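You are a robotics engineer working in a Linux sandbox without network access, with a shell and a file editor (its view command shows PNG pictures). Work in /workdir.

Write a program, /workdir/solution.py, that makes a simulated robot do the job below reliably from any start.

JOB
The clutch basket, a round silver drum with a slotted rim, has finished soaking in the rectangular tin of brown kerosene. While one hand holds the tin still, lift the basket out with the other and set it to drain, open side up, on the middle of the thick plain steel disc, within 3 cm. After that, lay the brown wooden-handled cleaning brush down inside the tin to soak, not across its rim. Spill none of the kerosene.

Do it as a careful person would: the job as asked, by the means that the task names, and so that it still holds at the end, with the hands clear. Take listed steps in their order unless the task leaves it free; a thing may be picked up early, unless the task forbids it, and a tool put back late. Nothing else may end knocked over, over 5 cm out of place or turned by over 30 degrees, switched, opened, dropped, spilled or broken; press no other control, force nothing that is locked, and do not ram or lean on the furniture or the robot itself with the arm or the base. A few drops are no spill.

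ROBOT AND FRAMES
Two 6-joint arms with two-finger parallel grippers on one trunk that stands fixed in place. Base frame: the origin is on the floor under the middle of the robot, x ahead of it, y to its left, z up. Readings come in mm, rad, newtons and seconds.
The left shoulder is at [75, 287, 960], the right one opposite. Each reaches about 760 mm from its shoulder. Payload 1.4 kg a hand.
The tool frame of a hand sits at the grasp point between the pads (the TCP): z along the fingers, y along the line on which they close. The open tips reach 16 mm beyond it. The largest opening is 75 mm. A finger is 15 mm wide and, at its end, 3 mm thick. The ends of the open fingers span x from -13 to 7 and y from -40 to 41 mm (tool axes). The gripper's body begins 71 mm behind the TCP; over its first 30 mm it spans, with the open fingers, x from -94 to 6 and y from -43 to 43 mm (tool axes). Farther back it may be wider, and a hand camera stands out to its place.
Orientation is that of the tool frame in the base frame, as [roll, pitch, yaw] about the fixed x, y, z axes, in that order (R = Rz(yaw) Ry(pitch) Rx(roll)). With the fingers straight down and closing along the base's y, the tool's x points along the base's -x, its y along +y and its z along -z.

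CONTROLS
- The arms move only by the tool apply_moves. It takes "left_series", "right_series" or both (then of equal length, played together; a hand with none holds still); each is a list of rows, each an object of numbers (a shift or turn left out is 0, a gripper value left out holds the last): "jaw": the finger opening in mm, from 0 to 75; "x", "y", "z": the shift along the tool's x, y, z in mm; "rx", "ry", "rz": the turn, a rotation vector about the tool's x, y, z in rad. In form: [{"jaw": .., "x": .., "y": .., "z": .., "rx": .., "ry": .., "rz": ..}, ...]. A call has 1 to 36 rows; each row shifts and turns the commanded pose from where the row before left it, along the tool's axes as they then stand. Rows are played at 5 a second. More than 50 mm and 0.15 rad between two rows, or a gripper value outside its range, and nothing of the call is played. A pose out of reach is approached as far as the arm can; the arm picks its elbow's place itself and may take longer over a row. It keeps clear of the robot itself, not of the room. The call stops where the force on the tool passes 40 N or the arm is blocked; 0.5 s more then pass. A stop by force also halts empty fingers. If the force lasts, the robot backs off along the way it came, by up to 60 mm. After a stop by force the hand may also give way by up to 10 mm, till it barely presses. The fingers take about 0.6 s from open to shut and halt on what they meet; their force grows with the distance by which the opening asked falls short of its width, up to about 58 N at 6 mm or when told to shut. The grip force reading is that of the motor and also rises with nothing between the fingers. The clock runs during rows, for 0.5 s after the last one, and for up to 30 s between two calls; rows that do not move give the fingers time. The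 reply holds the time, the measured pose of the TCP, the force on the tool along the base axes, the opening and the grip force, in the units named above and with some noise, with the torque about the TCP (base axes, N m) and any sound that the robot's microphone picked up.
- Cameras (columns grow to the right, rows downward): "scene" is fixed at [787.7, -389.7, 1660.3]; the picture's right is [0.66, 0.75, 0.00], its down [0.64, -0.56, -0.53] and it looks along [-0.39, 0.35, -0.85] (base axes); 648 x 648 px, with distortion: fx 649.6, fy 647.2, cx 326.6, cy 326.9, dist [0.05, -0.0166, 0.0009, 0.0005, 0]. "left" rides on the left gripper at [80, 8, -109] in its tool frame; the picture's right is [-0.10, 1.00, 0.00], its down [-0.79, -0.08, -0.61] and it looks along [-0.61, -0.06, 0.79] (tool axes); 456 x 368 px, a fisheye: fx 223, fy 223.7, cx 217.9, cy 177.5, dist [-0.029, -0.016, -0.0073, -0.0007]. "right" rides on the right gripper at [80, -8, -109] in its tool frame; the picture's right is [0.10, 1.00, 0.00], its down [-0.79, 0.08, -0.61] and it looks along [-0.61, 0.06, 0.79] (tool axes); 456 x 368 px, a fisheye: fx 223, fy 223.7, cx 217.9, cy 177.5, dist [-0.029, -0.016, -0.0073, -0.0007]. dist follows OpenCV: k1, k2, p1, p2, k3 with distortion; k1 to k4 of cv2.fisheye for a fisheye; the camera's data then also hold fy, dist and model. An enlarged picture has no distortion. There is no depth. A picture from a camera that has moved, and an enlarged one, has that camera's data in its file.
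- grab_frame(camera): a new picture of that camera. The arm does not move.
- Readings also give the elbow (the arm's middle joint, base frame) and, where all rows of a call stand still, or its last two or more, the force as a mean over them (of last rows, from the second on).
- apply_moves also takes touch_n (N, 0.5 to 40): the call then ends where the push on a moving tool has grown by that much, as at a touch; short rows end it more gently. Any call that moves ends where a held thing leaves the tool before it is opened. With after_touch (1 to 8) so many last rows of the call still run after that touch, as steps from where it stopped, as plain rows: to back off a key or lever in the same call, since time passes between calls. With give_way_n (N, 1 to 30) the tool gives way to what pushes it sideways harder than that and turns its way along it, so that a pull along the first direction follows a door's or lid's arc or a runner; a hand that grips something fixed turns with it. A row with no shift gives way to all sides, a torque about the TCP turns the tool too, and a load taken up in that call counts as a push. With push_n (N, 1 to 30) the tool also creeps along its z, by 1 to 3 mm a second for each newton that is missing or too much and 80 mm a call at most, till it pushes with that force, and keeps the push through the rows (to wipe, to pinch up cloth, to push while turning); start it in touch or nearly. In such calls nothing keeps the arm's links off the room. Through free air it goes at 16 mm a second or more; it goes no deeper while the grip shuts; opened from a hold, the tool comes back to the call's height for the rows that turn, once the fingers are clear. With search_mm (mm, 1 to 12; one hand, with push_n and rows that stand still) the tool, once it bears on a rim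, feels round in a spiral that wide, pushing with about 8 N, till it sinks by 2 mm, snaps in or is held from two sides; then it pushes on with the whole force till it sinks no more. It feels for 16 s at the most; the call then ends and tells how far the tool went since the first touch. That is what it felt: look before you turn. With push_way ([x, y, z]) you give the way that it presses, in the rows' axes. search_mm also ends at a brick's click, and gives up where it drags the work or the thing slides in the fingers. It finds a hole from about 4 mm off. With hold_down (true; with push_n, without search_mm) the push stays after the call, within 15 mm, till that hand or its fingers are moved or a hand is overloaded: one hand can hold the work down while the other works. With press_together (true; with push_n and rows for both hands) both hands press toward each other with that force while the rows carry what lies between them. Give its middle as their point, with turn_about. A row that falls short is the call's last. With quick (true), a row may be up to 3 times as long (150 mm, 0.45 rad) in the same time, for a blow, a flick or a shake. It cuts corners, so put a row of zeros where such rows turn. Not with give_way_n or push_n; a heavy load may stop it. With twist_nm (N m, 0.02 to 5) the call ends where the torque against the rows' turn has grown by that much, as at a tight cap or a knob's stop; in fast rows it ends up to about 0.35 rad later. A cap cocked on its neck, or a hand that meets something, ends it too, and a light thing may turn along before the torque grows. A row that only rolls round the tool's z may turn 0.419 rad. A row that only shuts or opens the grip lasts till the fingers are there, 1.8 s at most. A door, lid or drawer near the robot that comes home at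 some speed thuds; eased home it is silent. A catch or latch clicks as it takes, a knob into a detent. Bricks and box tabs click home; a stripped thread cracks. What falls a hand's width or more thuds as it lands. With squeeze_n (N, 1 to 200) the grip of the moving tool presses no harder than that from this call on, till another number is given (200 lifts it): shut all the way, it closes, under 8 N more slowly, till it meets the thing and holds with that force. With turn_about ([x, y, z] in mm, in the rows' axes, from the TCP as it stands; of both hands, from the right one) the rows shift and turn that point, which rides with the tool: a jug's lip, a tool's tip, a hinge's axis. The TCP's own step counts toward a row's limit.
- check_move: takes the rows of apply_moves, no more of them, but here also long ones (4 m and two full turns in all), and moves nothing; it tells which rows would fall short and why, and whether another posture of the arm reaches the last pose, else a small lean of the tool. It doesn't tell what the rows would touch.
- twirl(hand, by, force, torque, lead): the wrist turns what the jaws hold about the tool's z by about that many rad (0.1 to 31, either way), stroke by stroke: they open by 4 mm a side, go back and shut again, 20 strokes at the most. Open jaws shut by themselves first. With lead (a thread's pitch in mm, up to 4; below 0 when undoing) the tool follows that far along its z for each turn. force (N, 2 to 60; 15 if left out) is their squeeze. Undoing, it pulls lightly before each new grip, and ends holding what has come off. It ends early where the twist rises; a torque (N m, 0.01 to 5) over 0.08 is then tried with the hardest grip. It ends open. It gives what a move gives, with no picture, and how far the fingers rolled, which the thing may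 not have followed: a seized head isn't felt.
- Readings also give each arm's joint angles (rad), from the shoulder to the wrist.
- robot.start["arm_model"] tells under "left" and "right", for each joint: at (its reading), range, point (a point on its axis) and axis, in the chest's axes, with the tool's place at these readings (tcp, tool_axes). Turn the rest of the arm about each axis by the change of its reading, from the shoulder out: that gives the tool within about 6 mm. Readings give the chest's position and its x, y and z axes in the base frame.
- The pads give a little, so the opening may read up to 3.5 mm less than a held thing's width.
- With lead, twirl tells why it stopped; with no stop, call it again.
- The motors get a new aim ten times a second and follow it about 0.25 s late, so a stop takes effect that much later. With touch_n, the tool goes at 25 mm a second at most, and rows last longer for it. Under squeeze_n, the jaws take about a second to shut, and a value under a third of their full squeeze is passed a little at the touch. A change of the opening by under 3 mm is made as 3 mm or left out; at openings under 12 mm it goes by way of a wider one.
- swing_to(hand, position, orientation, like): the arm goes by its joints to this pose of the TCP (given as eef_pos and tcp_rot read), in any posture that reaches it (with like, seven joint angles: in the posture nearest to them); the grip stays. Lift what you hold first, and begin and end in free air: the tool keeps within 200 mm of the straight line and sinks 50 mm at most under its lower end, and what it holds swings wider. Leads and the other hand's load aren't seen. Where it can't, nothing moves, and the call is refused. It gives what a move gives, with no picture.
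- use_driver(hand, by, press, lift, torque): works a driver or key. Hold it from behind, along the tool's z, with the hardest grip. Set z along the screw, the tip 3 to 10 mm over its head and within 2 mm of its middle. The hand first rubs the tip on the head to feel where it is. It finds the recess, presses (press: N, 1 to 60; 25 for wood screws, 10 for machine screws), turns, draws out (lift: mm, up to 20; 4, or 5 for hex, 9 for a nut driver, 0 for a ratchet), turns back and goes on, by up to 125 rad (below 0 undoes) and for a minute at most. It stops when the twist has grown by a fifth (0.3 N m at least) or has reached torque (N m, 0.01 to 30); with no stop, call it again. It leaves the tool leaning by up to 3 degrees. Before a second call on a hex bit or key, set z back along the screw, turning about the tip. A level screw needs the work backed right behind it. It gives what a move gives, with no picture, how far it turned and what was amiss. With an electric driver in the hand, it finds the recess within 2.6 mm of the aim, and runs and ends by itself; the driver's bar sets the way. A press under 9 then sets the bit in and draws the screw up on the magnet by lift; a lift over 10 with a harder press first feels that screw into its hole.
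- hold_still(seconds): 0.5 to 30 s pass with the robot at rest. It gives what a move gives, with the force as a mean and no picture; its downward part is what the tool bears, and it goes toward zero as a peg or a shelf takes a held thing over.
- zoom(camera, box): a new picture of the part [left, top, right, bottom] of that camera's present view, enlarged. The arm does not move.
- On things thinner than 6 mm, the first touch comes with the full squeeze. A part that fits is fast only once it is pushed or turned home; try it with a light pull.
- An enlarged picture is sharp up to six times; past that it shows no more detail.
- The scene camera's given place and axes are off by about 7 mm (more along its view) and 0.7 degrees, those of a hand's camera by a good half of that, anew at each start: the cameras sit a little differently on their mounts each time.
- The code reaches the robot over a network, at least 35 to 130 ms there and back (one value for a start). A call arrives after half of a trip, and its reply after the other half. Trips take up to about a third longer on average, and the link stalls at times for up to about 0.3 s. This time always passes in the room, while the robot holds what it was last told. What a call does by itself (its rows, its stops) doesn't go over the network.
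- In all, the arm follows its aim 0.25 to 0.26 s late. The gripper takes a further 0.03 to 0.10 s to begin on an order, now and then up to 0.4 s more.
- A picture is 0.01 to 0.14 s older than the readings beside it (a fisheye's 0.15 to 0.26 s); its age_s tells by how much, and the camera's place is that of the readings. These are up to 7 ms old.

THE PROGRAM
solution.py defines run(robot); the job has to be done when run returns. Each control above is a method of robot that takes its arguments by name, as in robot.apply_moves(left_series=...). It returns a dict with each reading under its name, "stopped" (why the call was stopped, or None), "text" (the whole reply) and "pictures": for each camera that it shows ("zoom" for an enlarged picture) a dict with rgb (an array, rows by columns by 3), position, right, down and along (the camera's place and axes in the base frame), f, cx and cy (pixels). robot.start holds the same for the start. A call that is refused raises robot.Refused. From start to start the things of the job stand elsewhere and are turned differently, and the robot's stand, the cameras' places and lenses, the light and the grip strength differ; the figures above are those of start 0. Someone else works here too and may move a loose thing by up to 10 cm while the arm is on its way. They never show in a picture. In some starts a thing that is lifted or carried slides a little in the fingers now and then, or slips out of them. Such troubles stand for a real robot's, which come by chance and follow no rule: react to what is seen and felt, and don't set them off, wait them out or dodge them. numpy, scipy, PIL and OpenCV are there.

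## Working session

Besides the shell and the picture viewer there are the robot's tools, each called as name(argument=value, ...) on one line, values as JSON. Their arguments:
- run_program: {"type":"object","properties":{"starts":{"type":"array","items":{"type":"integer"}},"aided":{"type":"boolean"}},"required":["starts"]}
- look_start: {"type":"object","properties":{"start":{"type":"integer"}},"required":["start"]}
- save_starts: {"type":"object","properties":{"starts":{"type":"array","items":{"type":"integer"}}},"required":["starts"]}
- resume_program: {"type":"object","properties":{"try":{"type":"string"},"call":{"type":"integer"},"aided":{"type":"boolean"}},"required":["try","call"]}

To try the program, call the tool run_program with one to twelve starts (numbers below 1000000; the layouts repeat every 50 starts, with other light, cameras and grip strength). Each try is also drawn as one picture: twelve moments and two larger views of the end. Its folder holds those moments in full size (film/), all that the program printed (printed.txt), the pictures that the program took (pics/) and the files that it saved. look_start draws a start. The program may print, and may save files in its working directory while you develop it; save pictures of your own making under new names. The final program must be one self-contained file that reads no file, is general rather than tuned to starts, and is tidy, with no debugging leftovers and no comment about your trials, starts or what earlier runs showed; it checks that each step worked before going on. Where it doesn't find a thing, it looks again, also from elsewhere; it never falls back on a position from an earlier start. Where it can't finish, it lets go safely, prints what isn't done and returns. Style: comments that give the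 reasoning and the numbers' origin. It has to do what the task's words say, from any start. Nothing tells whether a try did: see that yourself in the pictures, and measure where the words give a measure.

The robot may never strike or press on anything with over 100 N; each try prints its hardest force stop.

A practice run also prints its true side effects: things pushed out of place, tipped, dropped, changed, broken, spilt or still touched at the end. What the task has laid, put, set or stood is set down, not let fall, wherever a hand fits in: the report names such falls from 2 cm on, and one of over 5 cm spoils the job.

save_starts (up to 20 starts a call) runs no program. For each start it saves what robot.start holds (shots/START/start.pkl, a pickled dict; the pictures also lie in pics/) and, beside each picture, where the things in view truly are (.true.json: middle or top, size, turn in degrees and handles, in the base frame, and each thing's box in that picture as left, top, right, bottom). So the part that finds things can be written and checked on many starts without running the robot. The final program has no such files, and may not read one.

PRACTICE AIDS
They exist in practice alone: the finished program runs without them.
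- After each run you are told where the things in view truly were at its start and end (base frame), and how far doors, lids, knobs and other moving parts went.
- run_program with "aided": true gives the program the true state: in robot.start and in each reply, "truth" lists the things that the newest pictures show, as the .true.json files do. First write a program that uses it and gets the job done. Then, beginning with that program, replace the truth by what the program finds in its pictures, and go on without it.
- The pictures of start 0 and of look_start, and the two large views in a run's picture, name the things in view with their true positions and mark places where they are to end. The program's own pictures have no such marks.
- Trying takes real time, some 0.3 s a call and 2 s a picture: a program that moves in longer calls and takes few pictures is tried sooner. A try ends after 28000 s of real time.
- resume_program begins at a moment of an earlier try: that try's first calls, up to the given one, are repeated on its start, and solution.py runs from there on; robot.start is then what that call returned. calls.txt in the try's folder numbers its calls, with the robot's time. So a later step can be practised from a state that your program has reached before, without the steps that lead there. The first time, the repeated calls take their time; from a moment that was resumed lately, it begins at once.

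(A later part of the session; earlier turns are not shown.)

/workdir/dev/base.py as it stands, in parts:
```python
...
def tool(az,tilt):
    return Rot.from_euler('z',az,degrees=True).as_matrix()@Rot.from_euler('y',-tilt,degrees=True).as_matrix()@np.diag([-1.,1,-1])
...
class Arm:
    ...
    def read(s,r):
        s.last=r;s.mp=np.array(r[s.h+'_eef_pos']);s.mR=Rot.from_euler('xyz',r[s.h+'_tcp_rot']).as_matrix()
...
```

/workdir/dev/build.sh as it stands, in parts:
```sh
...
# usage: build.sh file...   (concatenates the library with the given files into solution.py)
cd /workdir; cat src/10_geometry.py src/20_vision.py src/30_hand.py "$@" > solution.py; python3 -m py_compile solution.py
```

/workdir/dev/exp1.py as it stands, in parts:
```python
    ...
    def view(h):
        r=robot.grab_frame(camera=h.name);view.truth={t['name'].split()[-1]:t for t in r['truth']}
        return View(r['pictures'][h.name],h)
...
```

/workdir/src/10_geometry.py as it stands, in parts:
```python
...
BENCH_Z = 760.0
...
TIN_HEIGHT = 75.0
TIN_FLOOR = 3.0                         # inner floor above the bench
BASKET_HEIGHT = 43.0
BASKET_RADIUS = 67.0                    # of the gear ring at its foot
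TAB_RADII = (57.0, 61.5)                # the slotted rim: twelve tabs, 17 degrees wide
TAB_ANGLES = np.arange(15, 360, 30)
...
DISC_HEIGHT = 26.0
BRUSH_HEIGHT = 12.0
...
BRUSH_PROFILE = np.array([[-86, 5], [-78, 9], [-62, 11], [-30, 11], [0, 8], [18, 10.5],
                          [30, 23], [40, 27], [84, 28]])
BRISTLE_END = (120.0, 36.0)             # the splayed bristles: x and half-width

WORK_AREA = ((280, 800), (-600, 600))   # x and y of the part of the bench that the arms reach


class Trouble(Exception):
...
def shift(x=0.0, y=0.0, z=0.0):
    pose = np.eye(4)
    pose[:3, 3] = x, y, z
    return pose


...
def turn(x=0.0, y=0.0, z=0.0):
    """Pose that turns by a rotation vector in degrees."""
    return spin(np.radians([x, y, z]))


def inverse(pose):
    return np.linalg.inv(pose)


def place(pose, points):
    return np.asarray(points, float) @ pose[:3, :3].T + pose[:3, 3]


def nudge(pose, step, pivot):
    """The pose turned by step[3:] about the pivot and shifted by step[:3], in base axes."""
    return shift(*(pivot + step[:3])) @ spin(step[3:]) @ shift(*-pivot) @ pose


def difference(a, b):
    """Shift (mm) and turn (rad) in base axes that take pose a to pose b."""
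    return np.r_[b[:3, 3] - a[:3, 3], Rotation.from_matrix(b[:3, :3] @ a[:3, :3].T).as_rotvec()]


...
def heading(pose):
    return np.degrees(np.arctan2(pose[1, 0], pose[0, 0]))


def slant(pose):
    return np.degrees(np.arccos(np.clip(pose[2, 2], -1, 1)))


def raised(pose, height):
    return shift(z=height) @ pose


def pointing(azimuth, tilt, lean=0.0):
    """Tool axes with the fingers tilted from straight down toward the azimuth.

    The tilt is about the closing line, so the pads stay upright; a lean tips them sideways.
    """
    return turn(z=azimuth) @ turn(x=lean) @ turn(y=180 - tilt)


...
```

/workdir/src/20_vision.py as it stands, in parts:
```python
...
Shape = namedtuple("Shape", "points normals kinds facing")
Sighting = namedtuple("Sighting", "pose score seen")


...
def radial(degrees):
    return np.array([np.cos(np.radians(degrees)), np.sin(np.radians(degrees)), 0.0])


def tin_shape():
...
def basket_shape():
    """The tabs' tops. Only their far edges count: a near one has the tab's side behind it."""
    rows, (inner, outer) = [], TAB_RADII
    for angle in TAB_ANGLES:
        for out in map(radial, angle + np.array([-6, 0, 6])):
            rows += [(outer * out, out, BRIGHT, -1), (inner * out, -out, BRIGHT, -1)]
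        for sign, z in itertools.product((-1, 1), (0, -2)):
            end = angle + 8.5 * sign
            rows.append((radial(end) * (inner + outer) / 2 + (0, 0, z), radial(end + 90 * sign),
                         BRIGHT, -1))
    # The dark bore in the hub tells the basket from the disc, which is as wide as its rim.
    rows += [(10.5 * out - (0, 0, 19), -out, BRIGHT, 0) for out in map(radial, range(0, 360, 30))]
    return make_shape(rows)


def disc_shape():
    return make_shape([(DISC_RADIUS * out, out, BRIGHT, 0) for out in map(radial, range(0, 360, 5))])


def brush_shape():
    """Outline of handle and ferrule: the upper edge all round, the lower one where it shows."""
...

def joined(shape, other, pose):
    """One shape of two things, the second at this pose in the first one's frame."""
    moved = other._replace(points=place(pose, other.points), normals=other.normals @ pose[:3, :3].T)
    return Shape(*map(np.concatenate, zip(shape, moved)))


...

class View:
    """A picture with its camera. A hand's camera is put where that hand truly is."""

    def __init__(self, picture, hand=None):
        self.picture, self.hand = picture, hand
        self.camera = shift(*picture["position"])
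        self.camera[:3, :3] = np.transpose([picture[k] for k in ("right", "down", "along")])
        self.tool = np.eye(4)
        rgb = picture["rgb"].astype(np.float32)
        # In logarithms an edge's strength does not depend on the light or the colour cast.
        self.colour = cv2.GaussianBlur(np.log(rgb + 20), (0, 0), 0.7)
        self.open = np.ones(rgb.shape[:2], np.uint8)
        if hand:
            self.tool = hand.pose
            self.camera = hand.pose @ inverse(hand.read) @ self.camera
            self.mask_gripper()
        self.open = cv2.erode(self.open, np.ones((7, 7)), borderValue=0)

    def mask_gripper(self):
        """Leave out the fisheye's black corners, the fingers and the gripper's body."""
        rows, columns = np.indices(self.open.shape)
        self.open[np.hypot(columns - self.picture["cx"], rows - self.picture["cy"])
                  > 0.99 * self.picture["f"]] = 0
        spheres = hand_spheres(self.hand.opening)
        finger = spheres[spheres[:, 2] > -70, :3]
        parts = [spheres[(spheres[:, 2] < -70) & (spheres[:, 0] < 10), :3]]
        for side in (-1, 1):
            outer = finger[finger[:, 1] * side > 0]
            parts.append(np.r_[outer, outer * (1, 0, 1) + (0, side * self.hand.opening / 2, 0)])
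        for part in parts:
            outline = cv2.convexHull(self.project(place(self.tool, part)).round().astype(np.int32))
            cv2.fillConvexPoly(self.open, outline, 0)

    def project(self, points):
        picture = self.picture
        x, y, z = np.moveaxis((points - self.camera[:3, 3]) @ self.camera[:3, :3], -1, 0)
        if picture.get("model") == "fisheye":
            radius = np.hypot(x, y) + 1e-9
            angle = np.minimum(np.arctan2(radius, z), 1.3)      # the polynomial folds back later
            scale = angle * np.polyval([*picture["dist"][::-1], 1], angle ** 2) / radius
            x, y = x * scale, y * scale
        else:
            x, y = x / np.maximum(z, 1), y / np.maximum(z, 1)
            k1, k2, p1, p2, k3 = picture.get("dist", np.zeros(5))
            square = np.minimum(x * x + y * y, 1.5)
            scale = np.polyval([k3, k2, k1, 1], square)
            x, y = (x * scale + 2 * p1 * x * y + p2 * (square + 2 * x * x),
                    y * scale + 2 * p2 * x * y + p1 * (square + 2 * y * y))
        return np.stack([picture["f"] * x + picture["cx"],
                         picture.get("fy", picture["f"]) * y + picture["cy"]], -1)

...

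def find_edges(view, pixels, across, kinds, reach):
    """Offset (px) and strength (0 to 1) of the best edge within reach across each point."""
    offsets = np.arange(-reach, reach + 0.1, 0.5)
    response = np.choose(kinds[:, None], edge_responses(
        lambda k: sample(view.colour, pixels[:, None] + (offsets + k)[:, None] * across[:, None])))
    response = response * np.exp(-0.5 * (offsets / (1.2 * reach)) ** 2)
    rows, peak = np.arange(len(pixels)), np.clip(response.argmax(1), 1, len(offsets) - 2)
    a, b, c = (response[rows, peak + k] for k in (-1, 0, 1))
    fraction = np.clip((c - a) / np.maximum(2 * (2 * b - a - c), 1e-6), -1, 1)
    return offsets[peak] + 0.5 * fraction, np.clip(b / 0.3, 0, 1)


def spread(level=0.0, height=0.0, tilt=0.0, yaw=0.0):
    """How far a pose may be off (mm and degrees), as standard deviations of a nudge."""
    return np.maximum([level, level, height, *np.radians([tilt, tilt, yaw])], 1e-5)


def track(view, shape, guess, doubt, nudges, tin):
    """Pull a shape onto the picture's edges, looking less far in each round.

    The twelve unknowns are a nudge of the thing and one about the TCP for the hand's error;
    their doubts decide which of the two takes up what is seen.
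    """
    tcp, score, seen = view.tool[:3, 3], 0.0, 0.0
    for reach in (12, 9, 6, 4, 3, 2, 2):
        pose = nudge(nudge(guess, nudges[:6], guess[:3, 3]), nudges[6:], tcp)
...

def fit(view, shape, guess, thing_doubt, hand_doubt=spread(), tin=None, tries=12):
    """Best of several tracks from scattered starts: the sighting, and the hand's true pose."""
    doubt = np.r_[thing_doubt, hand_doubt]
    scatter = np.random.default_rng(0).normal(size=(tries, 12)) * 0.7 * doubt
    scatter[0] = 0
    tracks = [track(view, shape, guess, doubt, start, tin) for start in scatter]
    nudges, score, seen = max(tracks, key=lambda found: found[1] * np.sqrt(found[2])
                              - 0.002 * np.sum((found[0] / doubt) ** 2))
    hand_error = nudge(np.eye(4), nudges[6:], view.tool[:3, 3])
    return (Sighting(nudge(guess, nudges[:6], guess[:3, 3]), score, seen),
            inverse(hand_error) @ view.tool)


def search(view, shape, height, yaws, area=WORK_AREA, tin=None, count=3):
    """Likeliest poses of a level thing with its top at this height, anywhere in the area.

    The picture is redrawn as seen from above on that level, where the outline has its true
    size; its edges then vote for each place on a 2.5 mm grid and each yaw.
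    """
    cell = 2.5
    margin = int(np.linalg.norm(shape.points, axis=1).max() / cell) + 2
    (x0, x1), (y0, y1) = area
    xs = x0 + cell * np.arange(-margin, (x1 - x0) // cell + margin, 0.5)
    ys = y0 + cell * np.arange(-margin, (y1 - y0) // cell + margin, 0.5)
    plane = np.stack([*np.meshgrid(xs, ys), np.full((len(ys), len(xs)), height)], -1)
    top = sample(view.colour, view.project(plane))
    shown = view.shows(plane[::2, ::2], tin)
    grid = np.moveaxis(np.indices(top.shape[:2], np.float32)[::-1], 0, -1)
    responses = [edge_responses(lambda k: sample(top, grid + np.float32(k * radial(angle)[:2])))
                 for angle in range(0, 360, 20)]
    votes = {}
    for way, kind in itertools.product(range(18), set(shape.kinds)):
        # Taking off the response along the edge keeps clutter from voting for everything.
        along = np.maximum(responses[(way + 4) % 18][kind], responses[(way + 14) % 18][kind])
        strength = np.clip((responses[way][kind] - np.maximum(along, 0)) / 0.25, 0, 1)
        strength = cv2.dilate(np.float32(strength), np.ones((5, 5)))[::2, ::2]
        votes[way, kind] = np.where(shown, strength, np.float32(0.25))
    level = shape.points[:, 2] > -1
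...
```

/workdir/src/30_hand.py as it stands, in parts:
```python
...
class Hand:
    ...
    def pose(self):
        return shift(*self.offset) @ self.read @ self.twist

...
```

View /workdir/dev/a.png

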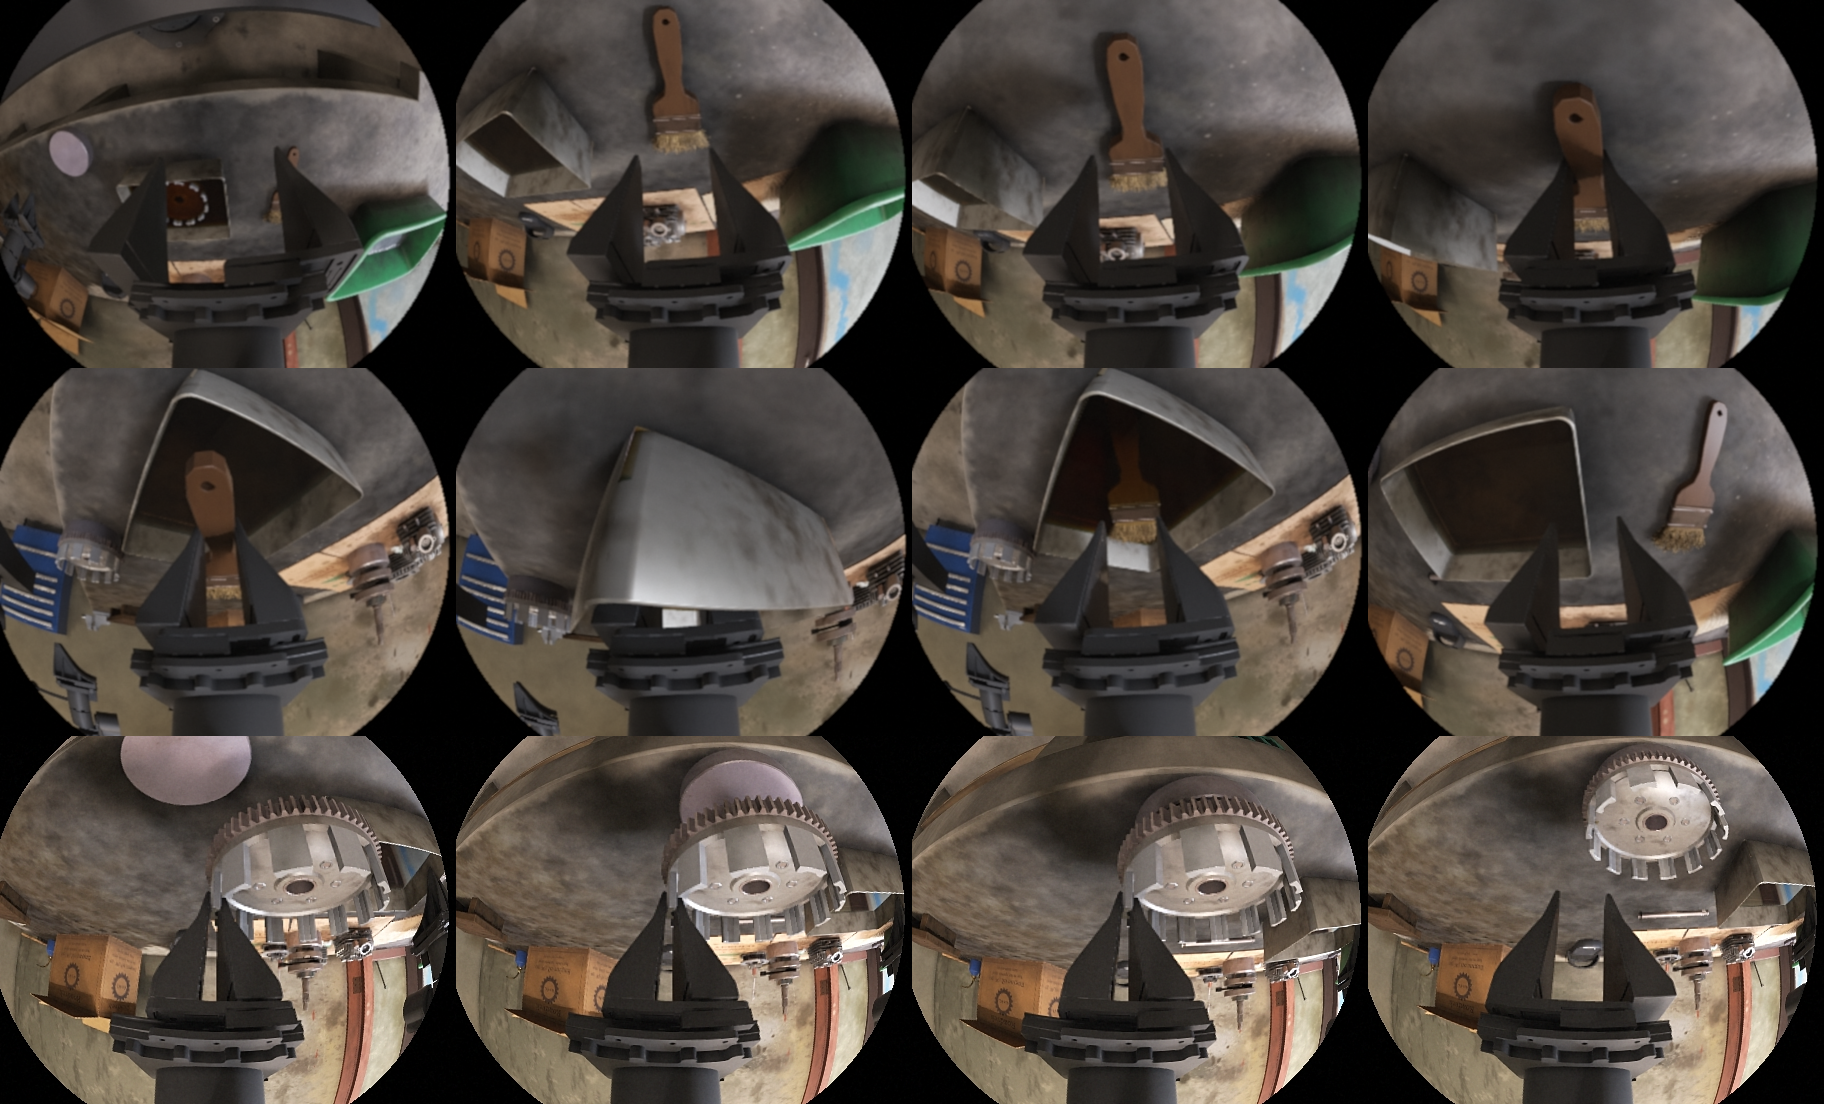

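```bash
cd /workdir; cp -r src dev/src_v1; python3 - <<'E'
import re
p='src/10_geometry.py';s=open(p).read()
s=s.replace('''WORK_AREA = ((280, 800), (-600, 600))   # x and y of the part of the bench that the arms reach
''','''WORK_AREA = ((280, 800), (-600, 600))   # x and y of the part of the bench that the arms reach
CLEAR_Z = 900.0                         # a basket held at this height passes 25 mm over the tin
''')
s=s.replace('''def slant(pose):
    return np.degrees(np.arccos(np.clip(pose[2, 2], -1, 1)))


def raised(pose, height):
    return shift(z=height) @ pose
''','''def angle(a, b):
    """Degrees by which two poses are turned against each other."""
    return np.degrees(np.linalg.norm(difference(a, b)[3:]))


def raised(pose, height):
    return shift(z=height) @ pose


def overhead(pose):
    """The tool pose raised to where it can travel over everything on the bench."""
    return raised(pose, max(0.0, CLEAR_Z - pose[2, 3]))


def around(pose, reach):
    return [(middle - reach, middle + reach) for middle in pose[:2, 3]]
''')
s=s.replace('''def pointing(azimuth, tilt, lean=0.0):
    """Tool axes with the fingers tilted from straight down toward the azimuth.

    The tilt is about the closing line, so the pads stay upright; a lean tips them sideways.
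    """
    return turn(z=azimuth) @ turn(x=lean) @ turn(y=180 - tilt)
''','''def pointing(tilt, lean=0.0):
    """Tool axes with the fingers tilted from straight down toward x, closing along y.

    The tilt is about the closing line, so the pads stay upright; a lean tips them sideways.
    """
    return turn(x=lean) @ turn(y=180 - tilt)


def azimuth(tool):
    """The way that a hand faces, in degrees left of straight ahead."""
    return np.degrees(np.arctan2(-tool[0, 1], tool[1, 1]))
''')
open(p,'w').write(s)

p='src/20_vision.py';s=open(p).read()
s=s.replace('''Sighting = namedtuple("Sighting", "pose score seen")
''','''# How well a shape fits (0 to 1), its pose, and the true pose of the hand that saw it.
Sighting = namedtuple("Sighting", "merit pose tool")
''')
a=s.index('def joined(');b=s.index('class View')
s=s[:a]+'''def spread(level=0.0, height=0.0, tilt=0.0, yaw=0.0):
    """How far a pose may be off (mm and degrees), as standard deviations of a nudge."""
    return np.maximum([level, level, height, *np.radians([tilt, tilt, yaw])], 1e-5)


'''+s[b:]
a=s.index('def spread(',s.index('def find_edges'));b=s.index('def track(')
s=s[:a]+s[b:]
s=s.replace('''    def __init__(self, picture, hand=None):
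        self.picture, self.hand = picture, hand
''','''    def __init__(self, picture, hand=None):
        self.picture, self.hand = picture, hand
''')
s=s.replace('''        self.tool = np.eye(4)
        rgb''','''        self.tool, self.doubt = self.camera, spread(height=7)   # the scene camera's error
        rgb''')
s=s.replace('''            self.tool = hand.pose
''','''            self.tool, self.doubt = hand.pose, hand.doubt
''')
s=s.replace('''            self.mask_gripper()
        self.open = cv2.erode(self.open, np.ones((7, 7)), borderValue=0)

    def mask_gripper(self):''','''            self.hide_gripper()
        self.open = cv2.erode(self.open, np.ones((7, 7)), borderValue=0)

    def hide(self, points):
        """Leave out what lies behind the hull of these points."""
        outline = cv2.convexHull(self.project(points).round().astype(np.int32))
        cv2.fillConvexPoly(self.open, outline, 0)

    def hide_gripper(self):''')
a=s.index('        parts = [spheres[');b=s.index('    def project(')
s=s[:a]+'''        self.hide(place(self.tool, spheres[(spheres[:, 2] < -70) & (spheres[:, 0] < 10), :3]))
        for side in (-1, 1):
            outer = finger[finger[:, 1] * side > 0]
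            pad = outer * (1, 0, 1) + (0, side * self.hand.opening / 2, 0)
            self.hide(place(self.tool, np.r_[outer, pad]))

'''+s[b:]
a=s.index('def fit(');b=s.index('def search(')
s=s[:a]+'''def fit(view, shape, guess, thing_doubt, tin=None, tries=1):
    """Best of some tracks from scattered starts. Straying far from the guess costs merit."""
    doubt = np.r_[thing_doubt, view.doubt]
    scatter = np.random.default_rng(0).normal(size=(tries, 12)) * 0.7 * doubt
    scatter[0] = 0
    sightings = []
    for start in scatter:
        nudges, score, seen = track(view, shape, guess, doubt, start, tin)
        hand_error = nudge(np.eye(4), nudges[6:], view.tool[:3, 3])
        sightings.append(Sighting(score * np.sqrt(seen) - 0.002 * np.sum((nudges / doubt) ** 2),
                                  nudge(guess, nudges[:6], guess[:3, 3]),
                                  inverse(hand_error) @ view.tool))
    return best_of(sightings)


def best_of(sightings):
    return max(sightings, key=lambda sighting: sighting.merit)


'''+s[b:]
s=s.replace("def search(view, shape, height, yaws, area=WORK_AREA, tin=None, count=3):","def search(view, shape, height, yaws, area, tin, count):")
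s=s.replace("for angle in TAB_ANGLES:\n        for out in map(radial, angle + ","for tab in TAB_ANGLES:\n        for out in map(radial, tab + ").replace("end = angle + 8.5 * sign","end = tab + 8.5 * sign")
s=s.replace("angle = np.minimum(np.arctan2(radius, z), 1.3) ","theta = np.minimum(np.arctan2(radius, z), 1.3) ").replace('scale = angle * np.polyval([*picture["dist"][::-1], 1], angle ** 2)','scale = theta * np.polyval([*picture["dist"][::-1], 1], theta ** 2)')
s=s.replace("np.float32(k * radial(angle)[:2])))\n                 for angle in range(0, 360, 20)]","np.float32(k * radial(way)[:2])))\n                 for way in range(0, 360, 20)]")
s+='''

class Thing:
    """A thing of the job: what it looks like, and its pose as last seen (None when lost)."""

    def __init__(self, name, shape, levels, period, sure, bulk=None):
        self.name, self.shape = name, shape
        self.levels = levels            # heights at which its top can come to rest
        self.period = period            # it looks the same after a turn by so many degrees
        self.sure = sure                # a merit that clutter does not reach
        self.bulk = bulk                # for what is carried: points whose hull holds all of it
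        self.pose = None

    def spot(self, view, area, tin):
        """The best sighting of the thing within an area."""
        facing = 0 if self.pose is None else heading(self.pose)
        yaws = facing + np.arange(-self.period / 2, self.period / 2, 4)
        resting = spread(level=8, yaw=3)
        sightings = [fit(view, self.shape, guess, resting, tin, tries=2) for level in self.levels
                     for guess in search(view, self.shape, level, yaws, area, tin, count=4)]
        if self.pose is not None:
            level = min(self.levels, key=lambda level: abs(level - self.pose[2, 3]))
            guess = shift(*self.pose[:2, 3], level) @ turn(z=facing)
            sightings.append(fit(view, self.shape, guess, resting, tin, tries=10))
        best = best_of(sightings)
        if self.bulk is not None:
            # A dropped thing may lean and the brush floats; that has to fit clearly better.
            loose = fit(view, self.shape, best.pose, spread(8, 12, 6, 3), tin, tries=10)
            if loose.merit > best.merit + 0.1:
                return loose
        return best


def job_things():
    ring = np.array([radial(way) for way in range(0, 360, 20)])
    basket_bulk = np.r_[ring * (TAB_RADII[1] + 3), ring * (BASKET_RADIUS + 3) - (0, 0, BASKET_HEIGHT)]
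    brush_bulk = np.array([(x, side * y, z) for x, y in (*BRUSH_PROFILE, BRISTLE_END)
                           for side in (-1, 1) for z in (0, -BRUSH_HEIGHT)])
    rim, disc = BENCH_Z + TIN_HEIGHT, BENCH_Z + DISC_HEIGHT
    return (Thing("tin", tin_shape(), [rim], 180, 0.35),
            Thing("basket", basket_shape(), [BENCH_Z + TIN_FLOOR + BASKET_HEIGHT, disc + BASKET_HEIGHT],
                  30, 0.33, basket_bulk),
            Thing("disc", disc_shape(), [disc], 1, 0.45),
            Thing("brush", brush_shape(), [BENCH_Z + BRUSH_HEIGHT, rim + BRUSH_HEIGHT], 360, 0.55,
                  brush_bulk))
'''
open(p,'w').write(s)
E
grep -n "angle" src/20_vision.py; python3 dev/plan2.py 2>&1 | head -9
```

```text
-45 (np.float64(-3.0467170879758214), -18, 29)
-50 (np.float64(2.1900433513627178), -18, 28)
-55 (np.float64(7.8766662523650695), -18, 18)
-60 (np.float64(5.321815274538281), -9, 17)
-65 (np.float64(2.7666548551567303), 1, 16)
-70 (np.float64(0.7763338957835373), 11, 16)
-75 (np.float64(-1.0637162863724825), 19, 16)
-80 (np.float64(-2.26170764738454), 19, 16)
510 -30 -50 (-62, 34, 1, (-44, -43, -86))
```

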